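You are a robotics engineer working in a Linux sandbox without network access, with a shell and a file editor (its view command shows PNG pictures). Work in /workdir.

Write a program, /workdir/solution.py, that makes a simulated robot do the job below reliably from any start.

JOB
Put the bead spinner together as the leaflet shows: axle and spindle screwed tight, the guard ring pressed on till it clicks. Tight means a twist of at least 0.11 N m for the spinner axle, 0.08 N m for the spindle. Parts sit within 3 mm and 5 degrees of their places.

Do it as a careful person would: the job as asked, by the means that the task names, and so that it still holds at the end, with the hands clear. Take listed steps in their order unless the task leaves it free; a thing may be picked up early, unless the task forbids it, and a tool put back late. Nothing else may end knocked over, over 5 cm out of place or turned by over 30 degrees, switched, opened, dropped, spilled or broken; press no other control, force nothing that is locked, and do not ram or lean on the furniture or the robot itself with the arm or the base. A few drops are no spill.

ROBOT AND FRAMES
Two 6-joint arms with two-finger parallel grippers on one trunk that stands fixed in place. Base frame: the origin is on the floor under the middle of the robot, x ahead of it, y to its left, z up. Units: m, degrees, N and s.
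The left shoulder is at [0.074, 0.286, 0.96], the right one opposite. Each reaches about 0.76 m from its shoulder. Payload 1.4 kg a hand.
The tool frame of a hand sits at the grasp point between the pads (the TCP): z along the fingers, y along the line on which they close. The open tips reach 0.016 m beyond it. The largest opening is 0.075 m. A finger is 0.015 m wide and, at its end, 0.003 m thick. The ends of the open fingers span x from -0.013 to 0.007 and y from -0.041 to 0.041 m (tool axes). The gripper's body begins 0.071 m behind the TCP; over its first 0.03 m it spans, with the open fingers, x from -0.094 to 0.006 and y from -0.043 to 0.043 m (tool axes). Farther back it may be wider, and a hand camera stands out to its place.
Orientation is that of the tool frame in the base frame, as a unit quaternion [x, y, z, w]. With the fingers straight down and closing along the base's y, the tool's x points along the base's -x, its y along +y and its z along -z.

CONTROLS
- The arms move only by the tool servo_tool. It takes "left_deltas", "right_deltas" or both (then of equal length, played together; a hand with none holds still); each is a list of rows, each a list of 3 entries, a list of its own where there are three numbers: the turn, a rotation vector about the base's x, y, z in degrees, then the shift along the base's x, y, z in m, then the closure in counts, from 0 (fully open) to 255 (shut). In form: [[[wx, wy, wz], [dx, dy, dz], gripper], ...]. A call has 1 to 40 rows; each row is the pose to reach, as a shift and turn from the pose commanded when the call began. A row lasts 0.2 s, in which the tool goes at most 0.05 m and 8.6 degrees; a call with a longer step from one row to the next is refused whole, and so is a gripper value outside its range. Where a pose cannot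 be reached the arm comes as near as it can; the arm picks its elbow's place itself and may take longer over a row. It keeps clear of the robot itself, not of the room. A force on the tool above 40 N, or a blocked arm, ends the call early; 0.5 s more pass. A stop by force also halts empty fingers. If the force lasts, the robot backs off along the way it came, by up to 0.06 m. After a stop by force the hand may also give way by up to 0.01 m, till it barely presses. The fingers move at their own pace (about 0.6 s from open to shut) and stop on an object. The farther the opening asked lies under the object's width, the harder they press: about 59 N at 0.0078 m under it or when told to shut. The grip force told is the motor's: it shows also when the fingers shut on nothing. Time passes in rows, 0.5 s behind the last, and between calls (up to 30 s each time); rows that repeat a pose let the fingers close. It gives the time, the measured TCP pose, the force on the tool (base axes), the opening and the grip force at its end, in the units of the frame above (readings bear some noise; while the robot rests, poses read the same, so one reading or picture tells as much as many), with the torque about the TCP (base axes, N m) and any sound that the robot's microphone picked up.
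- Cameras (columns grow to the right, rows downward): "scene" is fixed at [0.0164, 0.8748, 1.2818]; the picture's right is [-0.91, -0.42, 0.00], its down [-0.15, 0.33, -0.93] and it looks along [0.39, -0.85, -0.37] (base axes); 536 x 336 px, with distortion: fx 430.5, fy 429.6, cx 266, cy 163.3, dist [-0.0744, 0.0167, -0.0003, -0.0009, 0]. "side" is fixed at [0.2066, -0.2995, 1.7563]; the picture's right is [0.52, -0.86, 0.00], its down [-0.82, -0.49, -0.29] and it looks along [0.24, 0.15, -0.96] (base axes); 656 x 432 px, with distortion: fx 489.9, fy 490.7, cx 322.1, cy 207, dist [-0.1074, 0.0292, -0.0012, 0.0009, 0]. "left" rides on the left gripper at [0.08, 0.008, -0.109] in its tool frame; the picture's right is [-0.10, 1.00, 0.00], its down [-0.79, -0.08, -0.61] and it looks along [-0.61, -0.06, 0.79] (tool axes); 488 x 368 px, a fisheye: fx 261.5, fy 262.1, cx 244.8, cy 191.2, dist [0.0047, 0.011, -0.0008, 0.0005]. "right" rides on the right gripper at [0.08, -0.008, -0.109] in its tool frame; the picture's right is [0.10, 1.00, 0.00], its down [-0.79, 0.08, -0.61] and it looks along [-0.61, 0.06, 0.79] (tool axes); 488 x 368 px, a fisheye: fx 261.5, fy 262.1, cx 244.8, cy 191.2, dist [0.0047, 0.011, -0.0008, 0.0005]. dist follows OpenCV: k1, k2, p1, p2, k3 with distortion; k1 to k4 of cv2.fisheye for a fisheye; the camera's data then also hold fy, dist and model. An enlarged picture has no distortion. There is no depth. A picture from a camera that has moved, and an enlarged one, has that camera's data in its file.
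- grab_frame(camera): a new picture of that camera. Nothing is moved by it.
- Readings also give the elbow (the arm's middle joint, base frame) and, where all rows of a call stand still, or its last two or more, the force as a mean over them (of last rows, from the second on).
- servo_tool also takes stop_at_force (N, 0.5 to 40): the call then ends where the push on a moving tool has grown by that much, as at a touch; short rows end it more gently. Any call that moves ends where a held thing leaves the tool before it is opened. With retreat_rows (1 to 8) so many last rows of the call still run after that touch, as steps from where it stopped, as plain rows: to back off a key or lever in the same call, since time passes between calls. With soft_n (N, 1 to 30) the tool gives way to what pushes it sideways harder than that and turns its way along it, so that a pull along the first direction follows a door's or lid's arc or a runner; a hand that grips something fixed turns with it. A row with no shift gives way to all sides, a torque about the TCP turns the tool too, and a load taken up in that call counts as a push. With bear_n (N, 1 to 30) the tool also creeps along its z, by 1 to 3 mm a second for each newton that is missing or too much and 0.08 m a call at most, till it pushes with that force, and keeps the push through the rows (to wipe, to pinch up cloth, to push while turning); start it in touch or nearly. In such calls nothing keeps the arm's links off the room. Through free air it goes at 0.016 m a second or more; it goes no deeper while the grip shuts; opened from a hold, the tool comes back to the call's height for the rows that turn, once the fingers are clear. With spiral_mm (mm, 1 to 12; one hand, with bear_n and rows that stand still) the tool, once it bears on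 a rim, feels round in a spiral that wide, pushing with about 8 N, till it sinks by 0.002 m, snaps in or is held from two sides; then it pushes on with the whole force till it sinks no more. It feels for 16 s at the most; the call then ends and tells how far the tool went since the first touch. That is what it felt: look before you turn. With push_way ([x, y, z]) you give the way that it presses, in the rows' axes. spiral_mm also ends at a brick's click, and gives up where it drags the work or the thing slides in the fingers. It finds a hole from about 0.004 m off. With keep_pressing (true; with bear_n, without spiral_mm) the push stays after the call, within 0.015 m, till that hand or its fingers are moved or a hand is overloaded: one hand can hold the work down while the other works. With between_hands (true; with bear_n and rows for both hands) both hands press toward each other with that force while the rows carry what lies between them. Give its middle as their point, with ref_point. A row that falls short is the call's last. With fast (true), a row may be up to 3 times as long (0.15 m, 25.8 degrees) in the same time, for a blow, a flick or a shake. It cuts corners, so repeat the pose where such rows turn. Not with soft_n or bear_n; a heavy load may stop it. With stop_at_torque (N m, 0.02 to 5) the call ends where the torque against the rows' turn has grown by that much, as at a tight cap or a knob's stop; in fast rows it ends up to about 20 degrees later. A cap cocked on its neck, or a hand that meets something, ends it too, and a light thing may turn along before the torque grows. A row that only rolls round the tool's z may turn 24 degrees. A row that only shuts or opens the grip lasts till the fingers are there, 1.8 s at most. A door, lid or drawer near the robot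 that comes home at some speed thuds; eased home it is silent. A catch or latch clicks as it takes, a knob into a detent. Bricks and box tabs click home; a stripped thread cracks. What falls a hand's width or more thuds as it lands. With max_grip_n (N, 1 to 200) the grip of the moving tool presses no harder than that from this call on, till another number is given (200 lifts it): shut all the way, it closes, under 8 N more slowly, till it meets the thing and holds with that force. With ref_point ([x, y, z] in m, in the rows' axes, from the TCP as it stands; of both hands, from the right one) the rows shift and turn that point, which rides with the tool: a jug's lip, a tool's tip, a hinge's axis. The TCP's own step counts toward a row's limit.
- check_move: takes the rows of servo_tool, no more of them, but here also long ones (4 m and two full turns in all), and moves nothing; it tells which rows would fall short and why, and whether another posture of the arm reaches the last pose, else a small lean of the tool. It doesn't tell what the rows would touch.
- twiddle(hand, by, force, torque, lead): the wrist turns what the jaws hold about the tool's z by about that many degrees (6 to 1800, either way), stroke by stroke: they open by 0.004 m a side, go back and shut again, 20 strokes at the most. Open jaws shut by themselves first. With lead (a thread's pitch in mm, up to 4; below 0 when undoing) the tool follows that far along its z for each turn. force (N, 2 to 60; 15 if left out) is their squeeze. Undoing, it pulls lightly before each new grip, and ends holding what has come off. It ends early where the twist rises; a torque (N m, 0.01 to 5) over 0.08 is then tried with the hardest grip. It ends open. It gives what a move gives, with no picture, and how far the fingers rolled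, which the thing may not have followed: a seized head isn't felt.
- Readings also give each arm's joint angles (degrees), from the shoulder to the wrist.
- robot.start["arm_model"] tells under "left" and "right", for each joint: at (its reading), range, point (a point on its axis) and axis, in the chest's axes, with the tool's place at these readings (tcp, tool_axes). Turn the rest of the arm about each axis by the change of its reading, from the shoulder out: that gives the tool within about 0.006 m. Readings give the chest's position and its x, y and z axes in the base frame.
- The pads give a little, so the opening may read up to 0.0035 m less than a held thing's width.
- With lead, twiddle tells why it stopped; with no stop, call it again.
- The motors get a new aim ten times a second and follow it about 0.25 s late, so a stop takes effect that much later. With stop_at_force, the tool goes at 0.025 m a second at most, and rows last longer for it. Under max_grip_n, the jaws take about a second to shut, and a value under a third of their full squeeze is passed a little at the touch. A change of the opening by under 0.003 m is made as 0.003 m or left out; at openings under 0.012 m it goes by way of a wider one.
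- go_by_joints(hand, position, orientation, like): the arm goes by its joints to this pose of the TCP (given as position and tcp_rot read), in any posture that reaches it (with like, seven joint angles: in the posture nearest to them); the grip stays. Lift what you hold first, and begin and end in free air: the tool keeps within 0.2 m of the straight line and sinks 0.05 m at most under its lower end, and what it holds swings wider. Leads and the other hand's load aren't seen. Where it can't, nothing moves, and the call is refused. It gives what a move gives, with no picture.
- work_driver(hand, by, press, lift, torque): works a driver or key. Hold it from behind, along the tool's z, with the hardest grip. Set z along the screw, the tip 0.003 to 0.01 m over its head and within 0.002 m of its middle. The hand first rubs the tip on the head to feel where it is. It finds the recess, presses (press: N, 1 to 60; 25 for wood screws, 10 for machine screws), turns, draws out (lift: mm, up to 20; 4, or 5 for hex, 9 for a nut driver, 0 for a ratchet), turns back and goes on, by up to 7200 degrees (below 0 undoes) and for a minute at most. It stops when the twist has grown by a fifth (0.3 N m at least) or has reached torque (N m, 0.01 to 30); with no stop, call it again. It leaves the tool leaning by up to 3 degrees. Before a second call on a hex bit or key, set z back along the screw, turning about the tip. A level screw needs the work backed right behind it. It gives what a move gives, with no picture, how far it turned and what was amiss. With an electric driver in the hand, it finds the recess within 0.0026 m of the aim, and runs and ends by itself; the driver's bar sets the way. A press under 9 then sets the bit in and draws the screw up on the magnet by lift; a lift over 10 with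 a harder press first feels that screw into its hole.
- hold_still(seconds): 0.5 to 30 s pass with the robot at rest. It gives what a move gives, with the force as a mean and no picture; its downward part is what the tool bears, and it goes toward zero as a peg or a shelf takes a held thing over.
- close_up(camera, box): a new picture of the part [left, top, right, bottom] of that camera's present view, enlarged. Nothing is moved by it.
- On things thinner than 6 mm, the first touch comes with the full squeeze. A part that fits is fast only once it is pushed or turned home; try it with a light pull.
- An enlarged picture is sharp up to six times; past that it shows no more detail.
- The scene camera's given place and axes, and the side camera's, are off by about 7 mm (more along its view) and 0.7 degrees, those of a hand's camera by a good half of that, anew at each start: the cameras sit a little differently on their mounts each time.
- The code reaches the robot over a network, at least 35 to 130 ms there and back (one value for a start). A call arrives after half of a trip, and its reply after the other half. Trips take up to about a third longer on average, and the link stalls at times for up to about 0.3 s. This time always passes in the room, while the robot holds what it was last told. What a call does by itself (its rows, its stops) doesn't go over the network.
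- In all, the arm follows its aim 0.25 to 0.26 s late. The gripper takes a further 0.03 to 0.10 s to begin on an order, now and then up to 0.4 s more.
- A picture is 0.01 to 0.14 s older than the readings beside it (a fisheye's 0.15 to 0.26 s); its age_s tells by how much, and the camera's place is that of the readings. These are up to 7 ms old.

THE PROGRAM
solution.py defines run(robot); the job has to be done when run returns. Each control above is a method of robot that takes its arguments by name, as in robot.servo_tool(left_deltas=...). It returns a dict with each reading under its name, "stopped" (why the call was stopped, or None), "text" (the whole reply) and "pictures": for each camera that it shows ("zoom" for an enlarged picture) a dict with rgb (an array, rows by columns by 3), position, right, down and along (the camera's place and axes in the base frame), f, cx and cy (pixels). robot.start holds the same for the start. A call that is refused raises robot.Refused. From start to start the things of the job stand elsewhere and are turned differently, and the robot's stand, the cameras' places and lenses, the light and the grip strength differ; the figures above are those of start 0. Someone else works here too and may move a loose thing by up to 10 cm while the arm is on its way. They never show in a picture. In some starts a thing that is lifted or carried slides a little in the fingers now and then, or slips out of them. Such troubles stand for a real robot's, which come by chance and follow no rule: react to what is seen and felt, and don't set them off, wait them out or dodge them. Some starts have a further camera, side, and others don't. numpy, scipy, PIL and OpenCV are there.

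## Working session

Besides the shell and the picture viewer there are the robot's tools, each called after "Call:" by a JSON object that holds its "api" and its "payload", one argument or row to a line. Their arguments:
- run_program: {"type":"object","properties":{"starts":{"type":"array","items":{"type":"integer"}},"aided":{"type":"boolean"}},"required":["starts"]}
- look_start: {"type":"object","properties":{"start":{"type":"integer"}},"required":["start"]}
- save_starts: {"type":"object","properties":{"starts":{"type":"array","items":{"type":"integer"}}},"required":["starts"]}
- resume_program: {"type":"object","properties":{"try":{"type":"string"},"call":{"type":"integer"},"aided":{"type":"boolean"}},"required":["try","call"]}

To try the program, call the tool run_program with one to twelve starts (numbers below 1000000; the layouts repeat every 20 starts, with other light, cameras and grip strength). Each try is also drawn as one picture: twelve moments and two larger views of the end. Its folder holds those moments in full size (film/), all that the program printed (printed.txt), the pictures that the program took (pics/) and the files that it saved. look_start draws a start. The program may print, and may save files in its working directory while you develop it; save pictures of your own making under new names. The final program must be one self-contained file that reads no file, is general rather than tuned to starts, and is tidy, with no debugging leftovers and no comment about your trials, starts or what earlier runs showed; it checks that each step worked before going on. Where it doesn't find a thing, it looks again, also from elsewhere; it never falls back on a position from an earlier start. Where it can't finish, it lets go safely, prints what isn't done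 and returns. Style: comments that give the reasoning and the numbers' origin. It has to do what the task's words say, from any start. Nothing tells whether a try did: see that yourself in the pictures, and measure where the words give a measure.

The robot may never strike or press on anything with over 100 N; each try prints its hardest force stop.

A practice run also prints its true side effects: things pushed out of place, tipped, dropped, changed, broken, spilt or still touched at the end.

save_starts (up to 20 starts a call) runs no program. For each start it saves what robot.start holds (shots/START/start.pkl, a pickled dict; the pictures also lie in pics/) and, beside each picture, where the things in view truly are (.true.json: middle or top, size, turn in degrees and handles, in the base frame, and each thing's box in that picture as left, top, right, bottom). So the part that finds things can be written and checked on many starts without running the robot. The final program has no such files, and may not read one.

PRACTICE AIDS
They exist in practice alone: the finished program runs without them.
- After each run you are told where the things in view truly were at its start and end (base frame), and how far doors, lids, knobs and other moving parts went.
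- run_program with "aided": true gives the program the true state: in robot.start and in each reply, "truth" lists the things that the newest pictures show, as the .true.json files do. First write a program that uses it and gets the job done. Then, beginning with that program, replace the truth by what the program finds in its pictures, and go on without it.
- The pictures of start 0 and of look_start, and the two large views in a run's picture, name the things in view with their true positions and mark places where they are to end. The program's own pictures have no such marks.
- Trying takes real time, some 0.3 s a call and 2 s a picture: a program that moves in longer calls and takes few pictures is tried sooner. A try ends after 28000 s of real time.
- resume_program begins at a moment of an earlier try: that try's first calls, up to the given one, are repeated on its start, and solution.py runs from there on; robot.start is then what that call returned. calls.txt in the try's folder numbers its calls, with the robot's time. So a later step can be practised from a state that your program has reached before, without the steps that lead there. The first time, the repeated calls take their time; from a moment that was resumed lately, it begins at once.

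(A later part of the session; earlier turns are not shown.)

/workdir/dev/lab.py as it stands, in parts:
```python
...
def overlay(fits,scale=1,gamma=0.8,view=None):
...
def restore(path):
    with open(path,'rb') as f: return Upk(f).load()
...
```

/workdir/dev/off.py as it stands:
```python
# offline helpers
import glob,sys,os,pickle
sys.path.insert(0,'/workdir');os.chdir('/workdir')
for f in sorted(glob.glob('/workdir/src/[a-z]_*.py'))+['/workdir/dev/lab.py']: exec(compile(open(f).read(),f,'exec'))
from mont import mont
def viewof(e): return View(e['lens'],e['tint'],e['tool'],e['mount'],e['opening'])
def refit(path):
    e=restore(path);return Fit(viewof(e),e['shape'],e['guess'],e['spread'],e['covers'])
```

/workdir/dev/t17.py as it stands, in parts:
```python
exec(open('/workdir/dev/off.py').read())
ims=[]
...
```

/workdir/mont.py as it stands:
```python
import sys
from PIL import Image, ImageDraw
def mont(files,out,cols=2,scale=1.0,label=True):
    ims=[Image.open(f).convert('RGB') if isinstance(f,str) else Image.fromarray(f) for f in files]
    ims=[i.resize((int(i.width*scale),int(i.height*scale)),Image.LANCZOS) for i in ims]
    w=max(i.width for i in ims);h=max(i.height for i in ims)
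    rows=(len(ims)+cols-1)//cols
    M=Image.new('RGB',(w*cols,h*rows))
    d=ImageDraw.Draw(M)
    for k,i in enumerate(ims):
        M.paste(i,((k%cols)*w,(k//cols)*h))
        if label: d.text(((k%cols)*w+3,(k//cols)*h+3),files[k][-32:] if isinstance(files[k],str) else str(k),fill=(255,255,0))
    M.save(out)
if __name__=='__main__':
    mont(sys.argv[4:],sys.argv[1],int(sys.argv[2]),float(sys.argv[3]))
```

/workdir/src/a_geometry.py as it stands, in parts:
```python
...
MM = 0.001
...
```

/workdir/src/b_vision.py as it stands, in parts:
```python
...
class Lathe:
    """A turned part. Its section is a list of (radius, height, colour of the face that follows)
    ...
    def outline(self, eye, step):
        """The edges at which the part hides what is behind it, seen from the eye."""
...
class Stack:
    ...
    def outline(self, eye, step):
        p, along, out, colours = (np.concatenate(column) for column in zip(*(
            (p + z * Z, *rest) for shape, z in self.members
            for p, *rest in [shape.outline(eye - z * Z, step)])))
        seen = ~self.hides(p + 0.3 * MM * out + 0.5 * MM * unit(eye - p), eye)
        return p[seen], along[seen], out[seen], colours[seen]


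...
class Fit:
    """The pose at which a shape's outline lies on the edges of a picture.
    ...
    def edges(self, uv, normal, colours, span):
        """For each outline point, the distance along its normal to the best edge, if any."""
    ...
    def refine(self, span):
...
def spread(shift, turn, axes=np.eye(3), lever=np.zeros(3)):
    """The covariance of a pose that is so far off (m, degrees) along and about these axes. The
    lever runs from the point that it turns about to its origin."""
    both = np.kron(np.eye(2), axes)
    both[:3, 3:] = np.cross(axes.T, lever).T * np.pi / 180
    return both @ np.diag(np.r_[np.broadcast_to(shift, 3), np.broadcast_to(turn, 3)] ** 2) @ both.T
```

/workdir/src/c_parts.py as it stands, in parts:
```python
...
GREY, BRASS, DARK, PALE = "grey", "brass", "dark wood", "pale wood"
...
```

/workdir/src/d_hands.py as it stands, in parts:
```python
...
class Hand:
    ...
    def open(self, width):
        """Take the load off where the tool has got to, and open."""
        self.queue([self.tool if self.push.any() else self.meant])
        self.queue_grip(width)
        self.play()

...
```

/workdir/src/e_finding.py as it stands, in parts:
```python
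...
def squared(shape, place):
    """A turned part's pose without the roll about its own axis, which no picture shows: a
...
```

View /workdir/v/a.png

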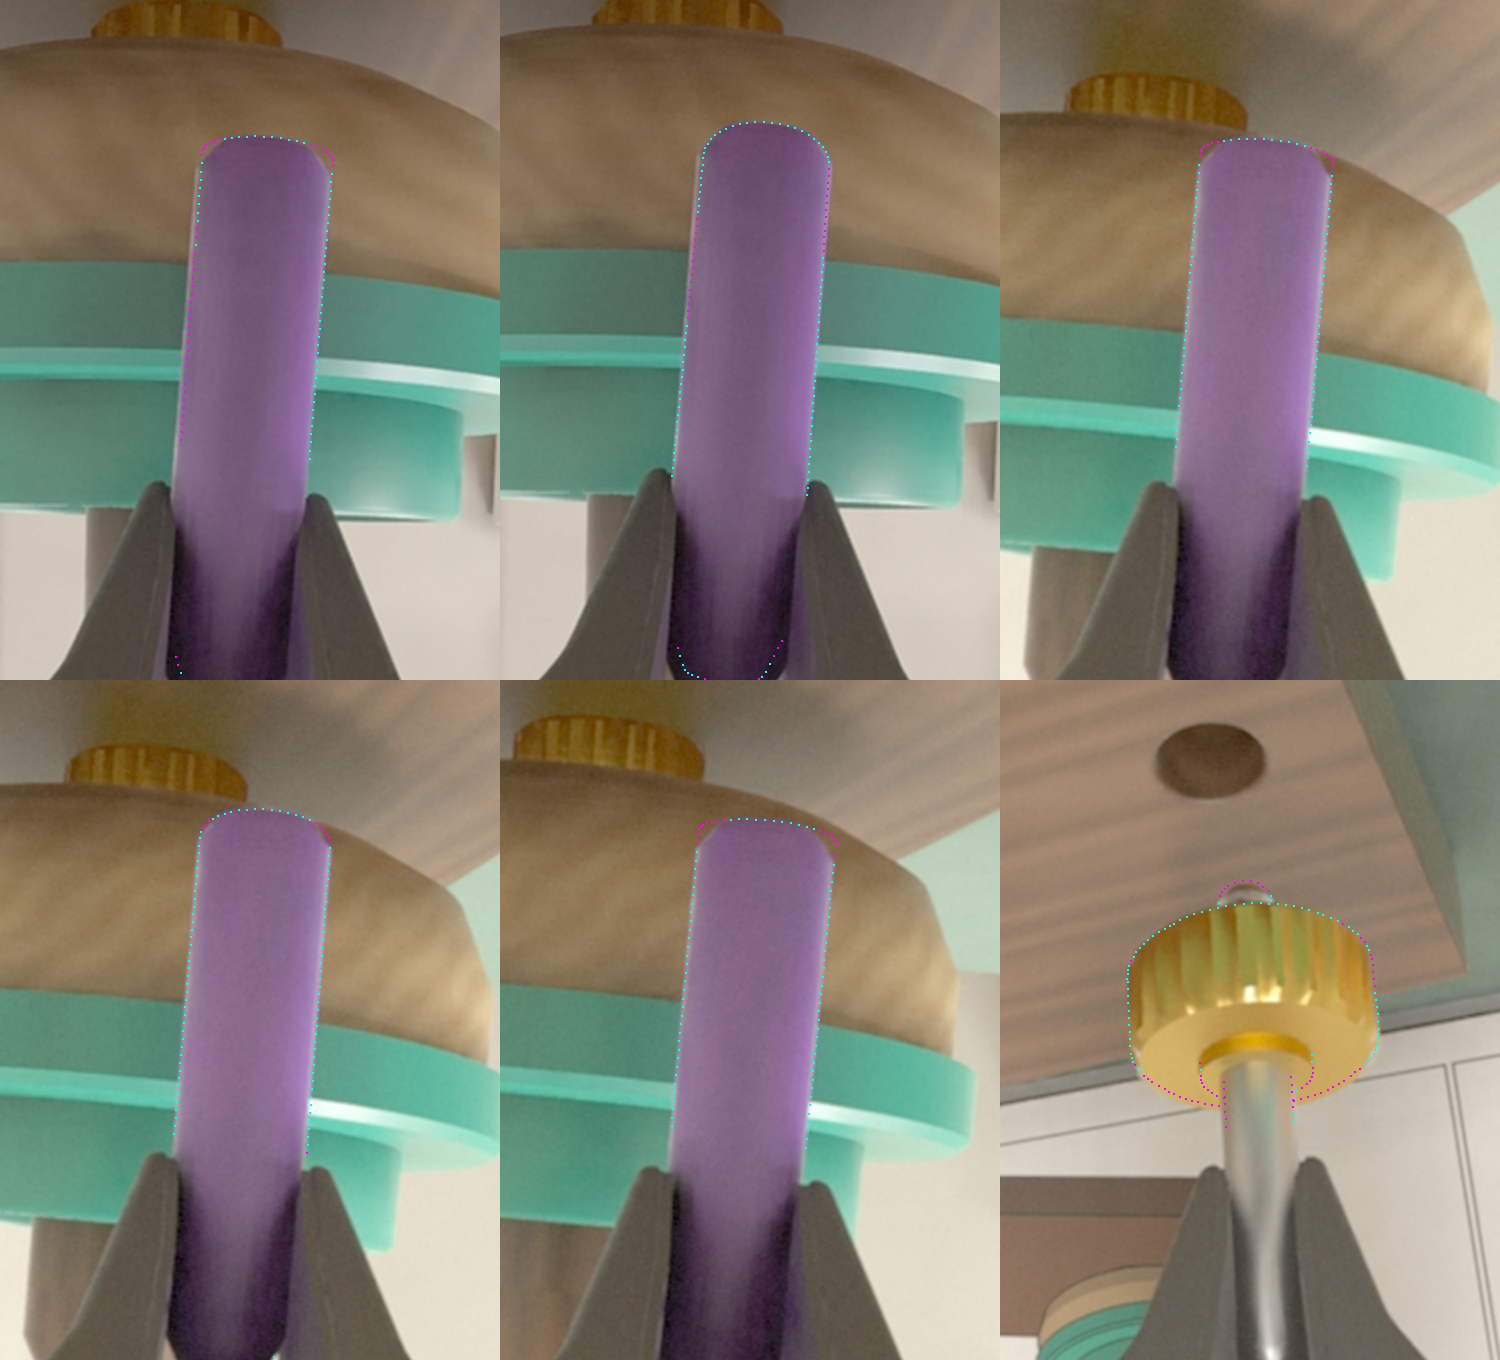

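```bash
cd /workdir && cat > dev/t18.py <<'E'
exec(open('/workdir/dev/off.py').read())
which=sys.argv[1];old=globals()[which]
def make(p):
    if which=='AXLE':
        r,lo,hi,cr,cz,cr2,cz2,nr,nz,sr,top,tr,tz,er=p
        return Lathe([(0,0,GREY),(er-.5,0,GREY),(er,.6,GREY),(er,lo,BRASS),(r-cr,lo,BRASS),(r,lo+cz,BRASS),(r,hi-cz2,BRASS),(r-cr2,hi,BRASS),(nr,hi,BRASS),(nr,nz,BRASS),(sr,nz,GREY),(sr,top-tz,GREY),(tr,top,GREY),(0,top,GREY)])
    if which=='NEEDLE':
        r,er,ez,sh,tr,top=p
        return Lathe([(a,b,'purple') for a,b in((0,0),(er,0),(r,ez),(r,sh),(tr,top),(0,top))])
    if which=='SPINDLE':
        c,z1,r2,z2,r3,z3,r4,top=p
        return Lathe([(a,b,DARK) for a,b in((0,0),(12-c,0),(12,c),(12,z1),(r2,z2),(r3,z3),(r4,top),(0,top))])
P={'AXLE':[13,9,19.8,1.4,1.2,1.4,1.2,5.8,22,3.5,54,2.3,2,2.8],'NEEDLE':[6,4.5,2.2,44,3.4,50.5],'SPINDLE':[.6,18.5,7,29.8,5.9,67.6,3.8,72]}[which]
FIX={'AXLE':[8],'NEEDLE':[0],'SPINDLE':[]}[which]
data=[]
for f in sorted(glob.glob('runs/041_*/fit*.pkl')):
    e=restore(f)
    if e['shape'] is old and e['guess'][2,2]>0.995 and e['support']>0.45 and e['spread'][3:,3:].diagonal().max()<20:
        data.append(e)
data=data[::max(1,len(data)//24)];fits=[]
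for e in data:
    g=squared(old,e['pose']);fits.append(Fit(viewof(e),make(P),g,spread(3*MM,[.1,.1,.01]),e['covers']))
print(len(fits))
def score(p,keep=False):
    sh=make(p);tot=[]
    for f in fits:
        was=f.pose;f.shape=sh;f.refine(3);f.refine(3)
        pts,uv,n,c=f.outline();g,ok=f.edges(uv,n,c,4);tot.append(np.mean(ok/(1+(g/1.0)**2)))
        if not keep: f.pose=was
    return np.mean(tot)
best=score(P,True);print(best)
for step in(.4,.4,.2,.2,.1):
    for i in range(len(P)):
        if i in FIX: continue
        for d in(step,-step):
            q=list(P);q[i]+=d;s=score(q) if q[i]>0.05 else 0
            if s>best+2e-4: P=q;best=s;break
    best=score(P,True);print(round(best,3),np.round(P,1).tolist(),np.mean([f.support for f in fits]).round(2),flush=True)
ims=[]
for f in fits[::len(fits)//8][:8]:
    im=overlay([f],2,0.6);uv=f.outline()[1].mean(0)*2;x,y=np.clip(np.int32(uv),[190,300],[786,676]);ims.append(im[y-300:y+300,x-190:x+190])
cv2.imwrite('v/%s.png'%which,np.vstack([np.hstack(ims[:4]),np.hstack(ims[4:])])[...,::-1])
E
export OMP_NUM_THREADS=1; (timeout 560 python dev/t18.py AXLE > /tmp/ax.txt 2>&1 &) ; timeout 280 python dev/t18.py NEEDLE; timeout 280 python dev/t18.py SPINDLE; cat /tmp/ax.txt
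```

```text
31
0.7786534435643075
0.811 [6.0, 4.9, 1.8, 44.4, 3.0, 50.5] 0.91
0.81 [6.0, 4.9, 1.8, 44.4, 3.0, 50.5] 0.9
0.813 [6.0, 5.1, 1.6, 44.4, 3.0, 50.5] 0.9
0.813 [6.0, 5.1, 1.6, 44.4, 3.0, 50.5] 0.9
0.815 [6.0, 5.0, 1.6, 44.4, 3.1, 50.5] 0.91
29
0.7488295985194735
0.775 [0.6, 18.9, 7.0, 30.2, 5.9, 68.0, 3.8, 72.0] 0.9
0.791 [0.6, 19.3, 7.0, 30.2, 5.9, 68.0, 3.8, 72.0] 0.92
0.799 [0.6, 19.5, 7.0, 30.2, 5.9, 67.8, 3.8, 72.0] 0.93
0.805 [0.6, 19.7, 7.0, 30.2, 5.9, 67.8, 3.8, 72.0] 0.92
0.807 [0.6, 19.8, 7.0, 30.2, 5.9, 67.8, 3.9, 71.9] 0.92
35
0.48982025436520604
0.546 [12.6, 8.6, 20.2, 1.8, 1.2, 1.0, 1.6, 5.8, 22.0, 3.9, 53.6, 2.3, 2.4, 2.4] 0.64
0.577 [13.0, 8.6, 19.8, 1.4, 1.2, 1.0, 2.0, 5.8, 22.0, 3.9, 54.0, 2.3, 2.4, 2.8] 0.67
0.588 [13.0, 8.4, 19.8, 1.4, 1.2, 1.0, 2.0, 6.0, 22.0, 3.9, 54.2, 2.3, 2.4, 3.0] 0.68
0.59 [13.0, 8.4, 19.8, 1.4, 1.0, 1.0, 2.2, 6.0, 22.0, 3.9, 54.2, 2.3, 2.4, 3.0] 0.68
0.592 [13.0, 8.4, 19.8, 1.5, 1.0, 1.0, 2.2, 6.0, 22.0, 3.8, 54.2, 2.3, 2.4, 3.0] 0.69
```

```bash
cd /workdir; ls; wc -l src/*.py; cat mk.sh; cat src/a_geometry.py src/b_vision.py
```

```text
dev
ed.py
lg.sh
mk.sh
mont.py
ov.sh
pics
runs
shots
show.py
solution.py
src
src_old1
st_bowl.pkl
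st_bowlhover.pkl
st_collar.pkl
st_holding.pkl
st_hover.pkl
st_hover22.pkl
st_hover29.pkl
st_hover45.pkl
st_in.pkl
st_on22.pkl
st_on29.pkl
st_on45.pkl
st_open.pkl
st_pinched.pkl
st_prepress.pkl
st_pressed.pkl
st_ring.pkl
st_seated.pkl
st_sgrip.pkl
st_shover.pkl
st_speck0.pkl
st_stack.pkl
st_t0.pkl
st_t1.pkl
st_t2.pkl
start0
tr.py
v
  172 src/a_geometry.py
  374 src/b_vision.py
   51 src/c_parts.py
  316 src/d_hands.py
  156 src/e_finding.py
  156 src/f_bench.py
  401 src/g_handling.py
  320 src/h_job.py
 1946 total
#!/bin/bash
cd /workdir; cat src/[a-z]_*.py dev/lab.py "$@" > solution.py; python -c "import ast;ast.parse(open('solution.py').read())"
import functools
import itertools

import cv2
import numpy as np
from scipy.ndimage import distance_transform_edt
from scipy.spatial import cKDTree
from scipy.spatial.transform import Rotation

MM = 0.001
TABLE = 0.74                      # height of the table top
X, Y, Z = np.eye(3)


class Trouble(Exception):
    """A step could not be done or did not pass its check."""


# ---------------------------------------------------------------- poses

def unit(v):
    return v / (np.linalg.norm(v, axis=-1, keepdims=True) + 1e-12)


def ramp(x, low, high):
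    return np.clip((x - low) / (high - low), 0, 1)


def wrap(degrees):
    return (degrees + 180) % 360 - 180


def rot(axis, degrees):
    x, y, z = unit(np.asarray(axis, float))
    k = np.array([[0, -z, y], [z, 0, -x], [-y, x, 0]])
    a = np.radians(degrees)
    return np.eye(3) + np.sin(a) * k + (1 - np.cos(a)) * k @ k


def rot_by(vector):
    """The turn of a rotation vector in degrees."""
    return rot(vector, np.linalg.norm(vector))


def turn_of(r):
    """The rotation vector, in degrees, of a turn."""
    return Rotation.from_matrix(r).as_rotvec(degrees=True)


def swing(a, b):
    """The least turn that takes direction a to direction b."""
    axis = np.cross(a, b)
    return rot(axis + 1e-9 * X, np.degrees(np.arctan2(np.linalg.norm(axis), np.dot(a, b))))


def angle(a, b):
    return np.degrees(np.arccos(np.clip(unit(a) @ unit(b), -1, 1)))


def bearing_of(v):
    return np.degrees(np.arctan2(v[1], v[0]))


def pose(p=(0, 0, 0), r=np.eye(3)):
    t = np.eye(4)
    t[:3, :3], t[:3, 3] = r, p
    return t


def inv(t):
    return pose(-t[:3, :3].T @ t[:3, 3], t[:3, :3].T)


def carry(t, points):
    return np.asarray(points) @ t[:3, :3].T + t[:3, 3]


def shifted(t, by):
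    return pose(t[:3, 3] + by, t[:3, :3])


def raised(t, height):
    return shifted(t, height * Z)


def turned(t, r, about):
    return pose(about + r @ (t[:3, 3] - about), r @ t[:3, :3])


def difference(a, b):
    """Shift (m) and turn (degrees) from pose a to pose b."""
    return np.r_[b[:3, 3] - a[:3, 3], turn_of(b[:3, :3] @ a[:3, :3].T)]


def moved(t, d):
    return pose(t[:3, 3] + d[:3], rot_by(d[3:]) @ t[:3, :3])


def leaning(heading, lean):
    """Tool axes with the closing line level. The fingers lean from straight down toward the
    heading; the camera is behind them and gets lower as the lean grows."""
    return rot(Z, heading) @ rot(Y, -lean) @ np.diag([-1.0, 1.0, -1.0])


# ---------------------------------------------------------------- the arms

# Link lengths and joint ranges as robot.start["arm_model"] gives them, without its fixed joint.
ARM_BASE = {"left": np.array([0.06, 0.3, 0.96]), "right": np.array([0.06, -0.3, 0.96])}
ARM_SIGN = {"left": -1, "right": 1}
SHOULDER, UPPER_ARM, FOREARM, WRIST_LINK = 0.02, 0.264, np.array([0.245, 0, 0.06]), 0.074
WRIST_TO_TCP = np.array([0.044, 0, 0.1663])
# The elbow's own range begins at 2; near there the arm is straight and cannot be steered.
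JOINT_RANGE = np.array([[-148, 173], [-88, 118], [20, 175], [-88, 88], [2, 178], [-118, 118]])


def joints_for(side, t):
    """Joint angles for a tool pose, or None where it is beyond the arm's length."""
    s, r = ARM_SIGN[side], t[:3, :3]
    wrist = t[:3, 3] - r @ WRIST_TO_TCP - ARM_BASE[side]
    yaw = bearing_of(wrist)
    r = rot(Z, -yaw) @ r
    across = np.degrees(np.arcsin(np.clip(r[1, 2], -1, 1)))
    pitch = np.arctan2(-r[0, 2], -r[2, 2])
    roll = bearing_of((rot(Y, np.degrees(pitch)) @ rot(X, across) @ leaning(0, 0)).T @ r[:, 0])
    out = np.hypot(*wrist[:2]) - SHOULDER + WRIST_LINK * np.sin(pitch)
    up = wrist[2] + WRIST_LINK * np.cos(pitch)
    span, fore = np.hypot(out, up), np.linalg.norm(FOREARM)
    if not 0.1 < span < UPPER_ARM + fore:
        return None
    shoulder = np.degrees(np.arctan2(out, up) - np.arccos(
        (UPPER_ARM ** 2 + span ** 2 - fore ** 2) / (2 * UPPER_ARM * span)))
    elbow = np.degrees(np.arctan2(FOREARM[2], FOREARM[0]) + np.arccos(
        (span ** 2 - UPPER_ARM ** 2 - fore ** 2) / (2 * UPPER_ARM * fore)))
    return np.array([s * yaw, shoulder, elbow, np.degrees(pitch) + 180 - shoulder - elbow,
                     90 - s * across, s * roll])


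def chain(side, q):
    """The tool pose at these joint angles, and the places of elbow and the two wrist joints."""
    s = ARM_SIGN[side]
    yaw, pitch = rot(Z, s * q[0]), rot(Y, q[1] + q[2] + q[3] - 180)
    links = np.cumsum([SHOULDER * X + rot(Y, q[1]) @ (UPPER_ARM * Z),
                       rot(Y, q[1] + q[2] - 90) @ FOREARM, pitch @ (-WRIST_LINK * Z)], axis=0)
    links = links @ yaw.T + ARM_BASE[side]
    r = yaw @ pitch @ rot(X, s * (90 - q[4])) @ leaning(0, 0) @ rot(Z, s * q[5])
    return pose(links[2] + r @ WRIST_TO_TCP, r), links


def joint_room(side, t):
    """Degrees left to the nearest joint limit at a tool pose; below 0 it is out of reach."""
    q = joints_for(side, t)
    return -90.0 if q is None else min((q - JOINT_RANGE[:, 0]).min(), (JOINT_RANGE[:, 1] - q).min())


# The finger plate in the tool frame: one edge is straight along z, the other sweeps back
# toward the gripper's body. Its back thickens from the thin end to the root.
TIP, FINGER_EDGE = 0.016, 0.007
FINGER_Z = np.array([-0.062, -0.048, -0.040, -0.022, TIP])
FINGER_SWEEP = np.array([-0.097, -0.097, -0.065, -0.040, -0.006])
FINGER_BACK = np.array([0.030, 0.024, 0.020, 0.011, 0.003])
WIDEST = 0.075
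PAD = np.array([0, 0, 0.01])                  # where the pads mostly touch
CORNER = np.array([0.007, 0, 0.0153])         # the lowest point of leaning fingers


def in_gripper(p, opening, margin):
    """Whether points (tool frame) lie in the fingers or the body, grown by the margin."""
    x, y, z = p[..., 0], np.abs(p[..., 1]) - opening / 2, p[..., 2]
    finger = ((z < TIP + margin) & (x < FINGER_EDGE + margin) & (y > -margin)
              & (x > np.interp(z - margin, FINGER_Z, FINGER_SWEEP))
              & (y < np.interp(z, FINGER_Z, FINGER_BACK) + margin))
    return np.where(z > FINGER_Z[0], finger, (x < FINGER_EDGE + margin) & (y < 0.04))


# ---------------------------------------------------------------- pictures

# Colours are told by log(red / green) and log(blue / green), counted from the table's green.
# That takes out shade, exposure and each camera's cast. Given: the middle and the spread.
COLOURS = {"table": (0.0, 0.0, 0.08, 0.10), "grey": (0.24, 0.10, 0.11, 0.14),
           "dark wood": (0.57, -0.10, 0.18, 0.20), "pale wood": (0.50, -0.27, 0.13, 0.19),
           "brass": (0.50, -1.10, 0.22, 0.45), "red": (1.35, 0.05, 0.35, 0.25),
           "purple": (0.70, 0.85, 0.25, 0.35), "teal": (-1.15, -0.03, 0.50, 0.22)}


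def likeness(features, colour):
    a, b, spread_a, spread_b = COLOURS[colour]
    d = ((features[..., 0] - a) / spread_a) ** 2 + ((features[..., 1] - b) / spread_b) ** 2
    return 1 / (1 + (d / 2.5) ** 2)


def chroma(rgb):
    """The two colour ratios and, weighted low because shadows change it, the brightness."""
    log = np.log(rgb + 4)
    return np.dstack([log[..., 0] - log[..., 1], log[..., 2] - log[..., 1], 0.25 * log.mean(2)])


def table_tint(rgb):
    c = chroma(cv2.GaussianBlur(rgb.astype(np.float32), (0, 0), 1))
    green = (c[..., 0] < -0.06) & (c[..., 0] > -0.5) & (rgb[..., 1] > 50)
    return np.float32([*np.median(c[green][:, :2], axis=0), 0])


def sample(image, uv, border=cv2.BORDER_REPLICATE):
    """Values at pixel places of shape (rows, columns, 2)."""
    return cv2.remap(image, uv.astype(np.float32), None, cv2.INTER_LINEAR, borderMode=border)


def camera_pose(picture):
    axes = np.c_[picture["right"], picture["down"], picture["along"]]
    return pose(picture["position"], Rotation.from_matrix(axes).as_matrix())


def to_pixels(lens, p):
    """Pixels of points in the camera's frame, for a fisheye picture or an enlarged one."""
    if lens.get("model") == "fisheye":
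        r = np.hypot(p[..., 0], p[..., 1]) + 1e-12
        t = np.arctan2(r, p[..., 2])
        scale = t * np.polyval([*lens["dist"][::-1], 1], t * t) / r
    else:
        scale = 1 / np.maximum(p[..., 2], 1e-3)
    return (p[..., :2] * (scale[..., None] * [lens["f"], lens.get("fy", lens["f"])])
            + [lens["cx"], lens["cy"]])


class View:
    """A hand camera's picture, with where camera and fingers were."""

    def __init__(self, picture, tint, tool, mount, opening):
        self.lens, self.tool, self.mount, self.opening = picture, tool, mount, opening
        self.rgb = cv2.GaussianBlur(picture["rgb"].astype(np.float32), (0, 0), 0.7)
        self.tint, self.features = tint, chroma(self.rgb) - tint
        self.size = np.array(self.rgb.shape[1::-1])

    @property
    def camera(self):
        return self.tool @ self.mount

    def pixels(self, points):
        return to_pixels(self.lens, carry(inv(self.camera), points))

    def pixel_size(self, point):
        return np.linalg.norm(point - self.camera[:3, 3]) / self.lens["f"]

    def without(self, things):
        """A mask of the picture that is 0 where these things, as (shape, pose), are."""
        mask = np.ones(self.rgb.shape[:2], np.uint8)
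        for shape, place in things:
            hull = cv2.convexHull(np.int32(self.pixels(carry(place, shape.surface(5 * MM)[0]))))
            cv2.fillConvexPoly(mask, hull, 0)
        return cv2.erode(mask, np.ones((9, 9)))

    def shows(self, points, margin=1 * MM):
        """Whether points are in the picture and not behind the hand's own fingers."""
        uv = self.pixels(points)
        inside = ((uv > 3) & (uv < self.size - 4)).all(-1)
        if self.opening is None:
            return inside
        eye = self.mount[:3, 3]
        rays = carry(inv(self.tool), points) - eye
        length = np.linalg.norm(rays, axis=-1, keepdims=True)
        steps = np.minimum(np.arange(0.08, 0.2, 2 * MM), length - 2 * margin)
        walk = eye + unit(rays)[:, None] * steps[..., None]
        return inside & ~in_gripper(walk, self.opening, margin).any(1)


# ---------------------------------------------------------------- shapes and their outlines

def circle(centre, radius, step):
    """Points of a level circle, the way along it and the way outward."""
    a = np.linspace(0, 2 * np.pi, max(12, int(2 * np.pi * radius / step)), endpoint=False)
    out = np.c_[np.cos(a), np.sin(a), 0 * a]
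    return centre + radius * out, np.cross(Z, out), out


def line(a, b, out, step):
    n = max(1, round(np.linalg.norm(b - a) / step))
    s = (np.arange(n)[:, None] + 0.5) / n
    return a + s * (b - a), np.tile(unit(b - a), (n, 1)), np.tile(out, (n, 1))


def box(low, high, step):
    """Points all over the faces of a box."""
    p = np.stack(np.meshgrid(*(np.linspace(a, b, int((b - a) / step) + 2) for a, b in zip(low, high))), -1)
    return p[(np.isclose(p, low) | np.isclose(p, high)).any(-1)]


def joined(pieces):
    """One list of points, ways along, ways out and colours from such pieces."""
    return (*(np.vstack([piece[k] for piece in pieces]) for k in range(3)),
            np.concatenate([[piece[3]] * len(piece[0]) for piece in pieces]))


class Lathe:
    """A turned part. Its section is a list of (radius, height, colour of the face that follows)
    in mm, running anticlockwise."""

    def __init__(self, section):
        self.section = np.array([row[:2] for row in section]) * MM
        self.colours = [row[2] for row in section]
        self.radius, self.height = self.section.max(0)
        self.middle = self.height / 2 * Z
        self.size = np.hypot(2 * self.radius, self.height)
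        self.solid = np.zeros((1100, 600), np.uint8)     # the section in cells of 0.1 mm
        cv2.fillPoly(self.solid, [np.int32(np.round(self.section * 1e4)) + [0, 1]], 1)

    @functools.cache
    def surface(self, step):
        """Points all over the part, and their colours."""
        rings = [(*circle(z * Z, r, step), colour)
                 for a, b, colour in zip(self.section, np.roll(self.section, -1, 0), self.colours)
                 for r, z in np.linspace(a, b, int(np.hypot(*(b - a)) / step) + 1, endpoint=False)]
        return joined(rings)[::3]

    def holds(self, p):
        r = np.clip(np.hypot(p[..., 0], p[..., 1]) * 1e4 + 0.5, 0, 599).astype(int)
        return self.solid[np.clip(p[..., 2] * 1e4 + 1.5, 0, 1099).astype(int), r] > 0

    def hides(self, points, eye):
        """Whether the part lies between these points and the eye."""
        way = unit(eye - points)
        first = np.maximum(((self.middle - points) * way).sum(1) - self.size / 2, 0)
        steps = first[:, None] + np.arange(0, self.size, 0.7 * MM)
        return self.holds(points[:, None] + way[:, None] * steps[..., None]).any(1)

    def outline(self, eye, step):
        """The edges at which the part hides what is behind it, seen from the eye."""
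        ends = np.roll(self.section, -1, axis=0)
        normals = unit((ends - self.section)[:, ::-1] * [1, -1])
        reach, side = np.hypot(*eye[:2]), np.arctan2(eye[1], eye[0])
        pieces = []
        for i, ((r, z), (r2, z2), (nr, nz)) in enumerate(zip(self.section, ends, normals)):
            if r > 0 and np.cross(np.r_[normals[i - 1], 0], [nr, nz, 0])[2] > 0.01:
                p, along, out = circle(z * Z, r, step)
                before, after = (n[0] * out + n[1] * Z for n in normals[[i - 1, i]])
                facing = [((eye - p) * n).sum(1) > 0 for n in (before, after)]
                for k in (0, 1):
                    edge = facing[k] & ~facing[1 - k]
                    pieces.append((p[edge], along[edge], unit(before + after)[edge],
                                   self.colours[i - 1 + k]))
            elif self.colours[i] != self.colours[i - 1] and min(nz, normals[i - 1, 1]) > 0.99:
                pieces.append((*circle(z * Z, r, step), self.colours[i]))
            grazing = nr * r - nz * (eye[2] - z)
            if nr > 0 and abs(grazing) < nr * reach:
                for a in side + np.array([-1, 1]) * np.arccos(grazing / (nr * reach)):
                    out = np.array([np.cos(a), np.sin(a), 0])
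                    pieces.append((*line(r * out + z * Z, r2 * out + z2 * Z, nr * out + nz * Z,
                                         step), self.colours[i]))
        p, along, out, colours = joined([piece for piece in pieces if len(piece[0])])
        seen = ~self.hides(p + 0.3 * MM * out + 0.5 * MM * unit(eye - p), eye)
        return p[seen], along[seen], out[seen], colours[seen]


class Stack:
    """Turned parts on one axis, given as (part, height of its lower end)."""

    def __init__(self, members):
        self.members = members
        self.height = max(shape.height + z for shape, z in members)
        self.middle = self.height / 2 * Z
        self.size = np.hypot(2 * max(shape.radius for shape, _ in members), self.height)

    def hides(self, points, eye):
        return np.any([shape.hides(points - z * Z, eye - z * Z) for shape, z in self.members], axis=0)

    def outline(self, eye, step):
        p, along, out, colours = (np.concatenate(column) for column in zip(*(
            (p + z * Z, *rest) for shape, z in self.members
            for p, *rest in [shape.outline(eye - z * Z, step)])))
        seen = ~self.hides(p + 0.3 * MM * out + 0.5 * MM * unit(eye - p), eye)
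        return p[seen], along[seen], out[seen], colours[seen]


class Block:
    """A board that stands on z = 0. Marks are circles (x, radius, colour) on its top's middle
    line; one without a colour is a hole."""

    def __init__(self, size, colour, marks=()):
        self.half, self.colour, self.marks = np.array(size) * MM / 2, colour, marks
        self.height, self.middle = 2 * self.half[2], self.half[2] * Z
        self.size = 2 * np.linalg.norm(self.half)

    @functools.cache
    def surface(self, step):
        p = box(self.middle - self.half, self.middle + self.half, step)
        colours = np.full(len(p), self.colour)
        for x, r, colour in self.marks:
            colours[np.linalg.norm(p - [x * MM, 0, self.height], axis=1) < r * MM] = colour or self.colour
        return p, colours

    def hides(self, points, eye):
        ends = (self.middle + [-self.half, self.half] - points[:, None]) / (eye - points + 1e-12)[:, None]
        return np.maximum(ends.min(1).max(1), 0) < ends.max(1).min(1)

    def outline(self, eye, step):
        pieces = []
        for a, way in itertools.product((0, 1), (-1, 1)):
            out, run = way * np.eye(3)[a], self.half * np.eye(3)[1 - a]
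            low = out * self.half
            # A side in shadow hides its lower edge, so the upper one counts too; where the side
            # shows so narrow that the two could be mistaken for each other, neither does.
            shown = self.height * np.sin(np.arctan2((eye - low) @ out, eye[2])) / step
            if not 0.3 < shown < 1:
                top = low + self.height * Z
                pieces.append((*line(top - run, top + run, out + Z, step), self.colour))
            if shown >= 1:
                pieces.append((*line(low - run, low + run, out - Z, step), self.colour))
        for x, r, colour in self.marks:
            p, along, out = circle(np.array([x * MM, 0, self.height]), r * MM, step / 2)
            pieces.append((p, along, out, colour) if colour else (p, along, -out, self.colour))
        return joined(pieces)


# ---------------------------------------------------------------- fitting a shape to a picture

class Fit:
    """The pose at which a shape's outline lies on the edges of a picture.

    It begins at a guess whose spread (m and degrees, as a covariance) tells how far off it may
    be. Support is the share of the outline that met an edge; surprise is how far from the guess
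    it ends, in spreads."""

    def __init__(self, view, shape, guess, spread, covers=()):
        self.view, self.shape, self.guess, self.covers = view, shape, guess, covers
        self.pose, self.support, self.count = guess, 0.0, 0
        self.prior, self.information = np.linalg.inv(spread), np.zeros((6, 6))
        pixel = view.pixel_size(carry(guess, shape.middle))
        self.step = max(4 * pixel, shape.size / 70)
        shift, turn = np.sqrt(np.diag(spread)).reshape(2, 3).max(1)
        reach = np.clip(2.5 * shift / pixel, 6, 120)
        span = np.clip(max(reach / 2, np.radians(turn) * shape.size / pixel), 6, 30)
        if reach > 12:
            self.slide(reach, pixel)
        for span in (span, span, max(5, span / 2)):
            self.search(int(span))
        for span in (4, 3, 3):
            self.refine(span)
        off = difference(guess, self.pose)
        self.surprise = np.sqrt(off @ self.prior @ off)

    def outline(self):
        """The visible outline: points, their pixels, outward normals there, and colours."""
        eye, r = self.view.camera[:3, 3], self.pose[:3, :3]
        p, along, out, colours = self.shape.outline(carry(inv(self.pose), eye), self.step)
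        p = carry(self.pose, p)
        seen = self.view.shows(p)
        for shape, place in self.covers:
            seen &= ~shape.hides(carry(inv(place), p), carry(inv(place), eye))
        p, along, out = p[seen], along[seen] @ r.T, out[seen] @ r.T
        uv = self.view.pixels(p)
        normal = unit(self.view.pixels(p + 1e-5 * along) - uv)[:, ::-1] * [1, -1]
        normal *= np.sign(((self.view.pixels(p + 1e-5 * out) - uv) * normal).sum(1))[:, None]
        return p, uv, normal, colours[seen]

    def slopes(self, p, uv, normal):
        """How far each outline point moves outward, in pixels, as the pose changes."""
        slope = np.stack([((self.view.pixels(p + 1e-5 * e) - uv) * normal).sum(1) * 1e5
                          for e in np.eye(3)], 1)
        return np.c_[slope, np.cross(p - self.pose[:3, 3], slope) * np.pi / 180]

    def contrast(self, uv, normal, colours, gap):
        """How well places look like an edge with the part's colour inside and another outside."""
        inner = sample(self.view.features, uv - gap * normal[:, None])
        outer = sample(self.view.features, uv + gap * normal[:, None])
        strength = np.linalg.norm(inner - outer, axis=2)
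        strength /= np.hypot(strength, 0.25)
        for colour in set(colours):
            rows = colours == colour
            strength[rows] *= likeness(inner[rows], colour) * (1 - 0.5 * likeness(outer[rows], colour))
        return strength

    def slide(self, reach, pixel):
        """Try the outline all over the part of the picture where it may be."""
        p, uv, normal, colours = self.outline()
        if len(p) < 8:
            return
        pitch = max(1.5, reach / 20)
        line_of = np.arange(-reach, reach + 0.1, pitch)
        shifts = np.stack(np.meshgrid(line_of, line_of), -1).reshape(-1, 2)
        score = self.contrast(uv[:, None] + shifts, normal, colours, pitch + 1)
        score = score.mean(0) * (1 - 0.2 * (shifts ** 2).sum(1) / reach ** 2)
        # The likeliest change of the pose that brings about the best shift in the picture.
        middle = p.mean(0)
        slope = self.slopes(np.array([middle] * 2), self.view.pixels(middle), np.eye(2))
        self.pose = moved(self.pose, np.linalg.solve(self.prior + slope.T @ slope,
                                                     slope.T @ shifts[score.argmax()]))

    def search(self, span):
        """Draw many small sets of edges near the outline, and keep the pose of the set that
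        the rest of the outline agrees with best."""
        p, uv, normal, colours = self.outline()
        if len(p) < 8:
            return
        s = np.arange(-span, span + 1.0)
        profile = self.contrast(uv[:, None] + normal[:, None] * s[:, None], normal, colours, 2)
        peaks = profile * (profile >= cv2.dilate(profile, np.ones((1, 5))))
        chance = peaks.ravel().astype(float) ** 3 + 1e-12
        point, offset = np.divmod(np.random.default_rng(0).choice(
            chance.size, (600, 7), p=chance / chance.sum()), len(s))
        slope, off = self.slopes(p, uv, normal), difference(self.guess, self.pose)
        rows = slope[point].transpose(0, 2, 1)
        steps = np.linalg.solve(rows @ slope[point] + self.prior,
                                rows @ s[offset][..., None] - (self.prior @ off)[:, None])[..., 0]
        steps[0] = 0
        near = np.pad(cv2.GaussianBlur(peaks, (7, 1), 1.3), ((0, 0), (1, 1))) / 0.31
        met = near[np.arange(len(p)), np.clip(np.round(steps @ slope.T) + span + 1, 0,
                                              len(s) + 1).astype(int)]
        doubt = (((steps + off) @ self.prior) * (steps + off)).sum(1)
        self.pose = moved(self.pose, steps[(met.mean(1) - 0.002 * doubt).argmax()])

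    def edges(self, uv, normal, colours, span):
        """For each outline point, the distance along its normal to the best edge, if any."""
        s = np.arange(-span, span + 0.1, 0.5)
        strength = self.contrast(uv[:, None] + normal[:, None] * s[:, None], normal, colours, 2)
        best = (strength * (1 - 0.4 * (s / span) ** 2)).argmax(1)
        # Ratios of colours pull an edge toward its darker side, so it is placed by the plain values.
        s = s[best, None] + np.arange(-2.5, 2.6, 0.5)
        at = uv[:, None] + normal[:, None] * s[..., None]
        slope = ((sample(self.view.rgb, at + 0.75 * normal[:, None])
                  - sample(self.view.rgb, at - 0.75 * normal[:, None])) ** 2).sum(2) ** 2 + 1e-9
        return (slope * s).sum(1) / slope.sum(1), strength[np.arange(len(uv)), best] > 0.12

    def refine(self, span):
        p, uv, normal, colours = self.outline()
        self.count, self.support = len(p), 0.0
        if len(p) < 8:
            return
        gap, found = self.edges(uv, normal, colours, span)
        slope = self.slopes(p, uv, normal)
        off, step = difference(self.guess, self.pose), np.zeros(6)
        for scale in (span, span / 2, span / 3, span / 4, span / 4):
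            # Edges are good to half a pixel, and neighbours share their errors: the whole
            # outline counts as 60 measurements.
            weight = found / (1 + ((gap - slope @ step) / scale) ** 2) ** 2 * 240 / max(60, len(p))
            self.information = slope.T @ (weight[:, None] * slope)
            step = np.linalg.solve(self.information + self.prior,
                                   slope.T @ (weight * gap) - self.prior @ off)
        self.pose = moved(self.pose, step)
        self.support = np.mean(found & (np.abs(gap - slope @ step) < 1.3))


def spread(shift, turn, axes=np.eye(3), lever=np.zeros(3)):
    """The covariance of a pose that is so far off (m, degrees) along and about these axes. The
    lever runs from the point that it turns about to its origin."""
    both = np.kron(np.eye(2), axes)
    both[:3, 3:] = np.cross(axes.T, lever).T * np.pi / 180
    return both @ np.diag(np.r_[np.broadcast_to(shift, 3), np.broadcast_to(turn, 3)] ** 2) @ both.T
```

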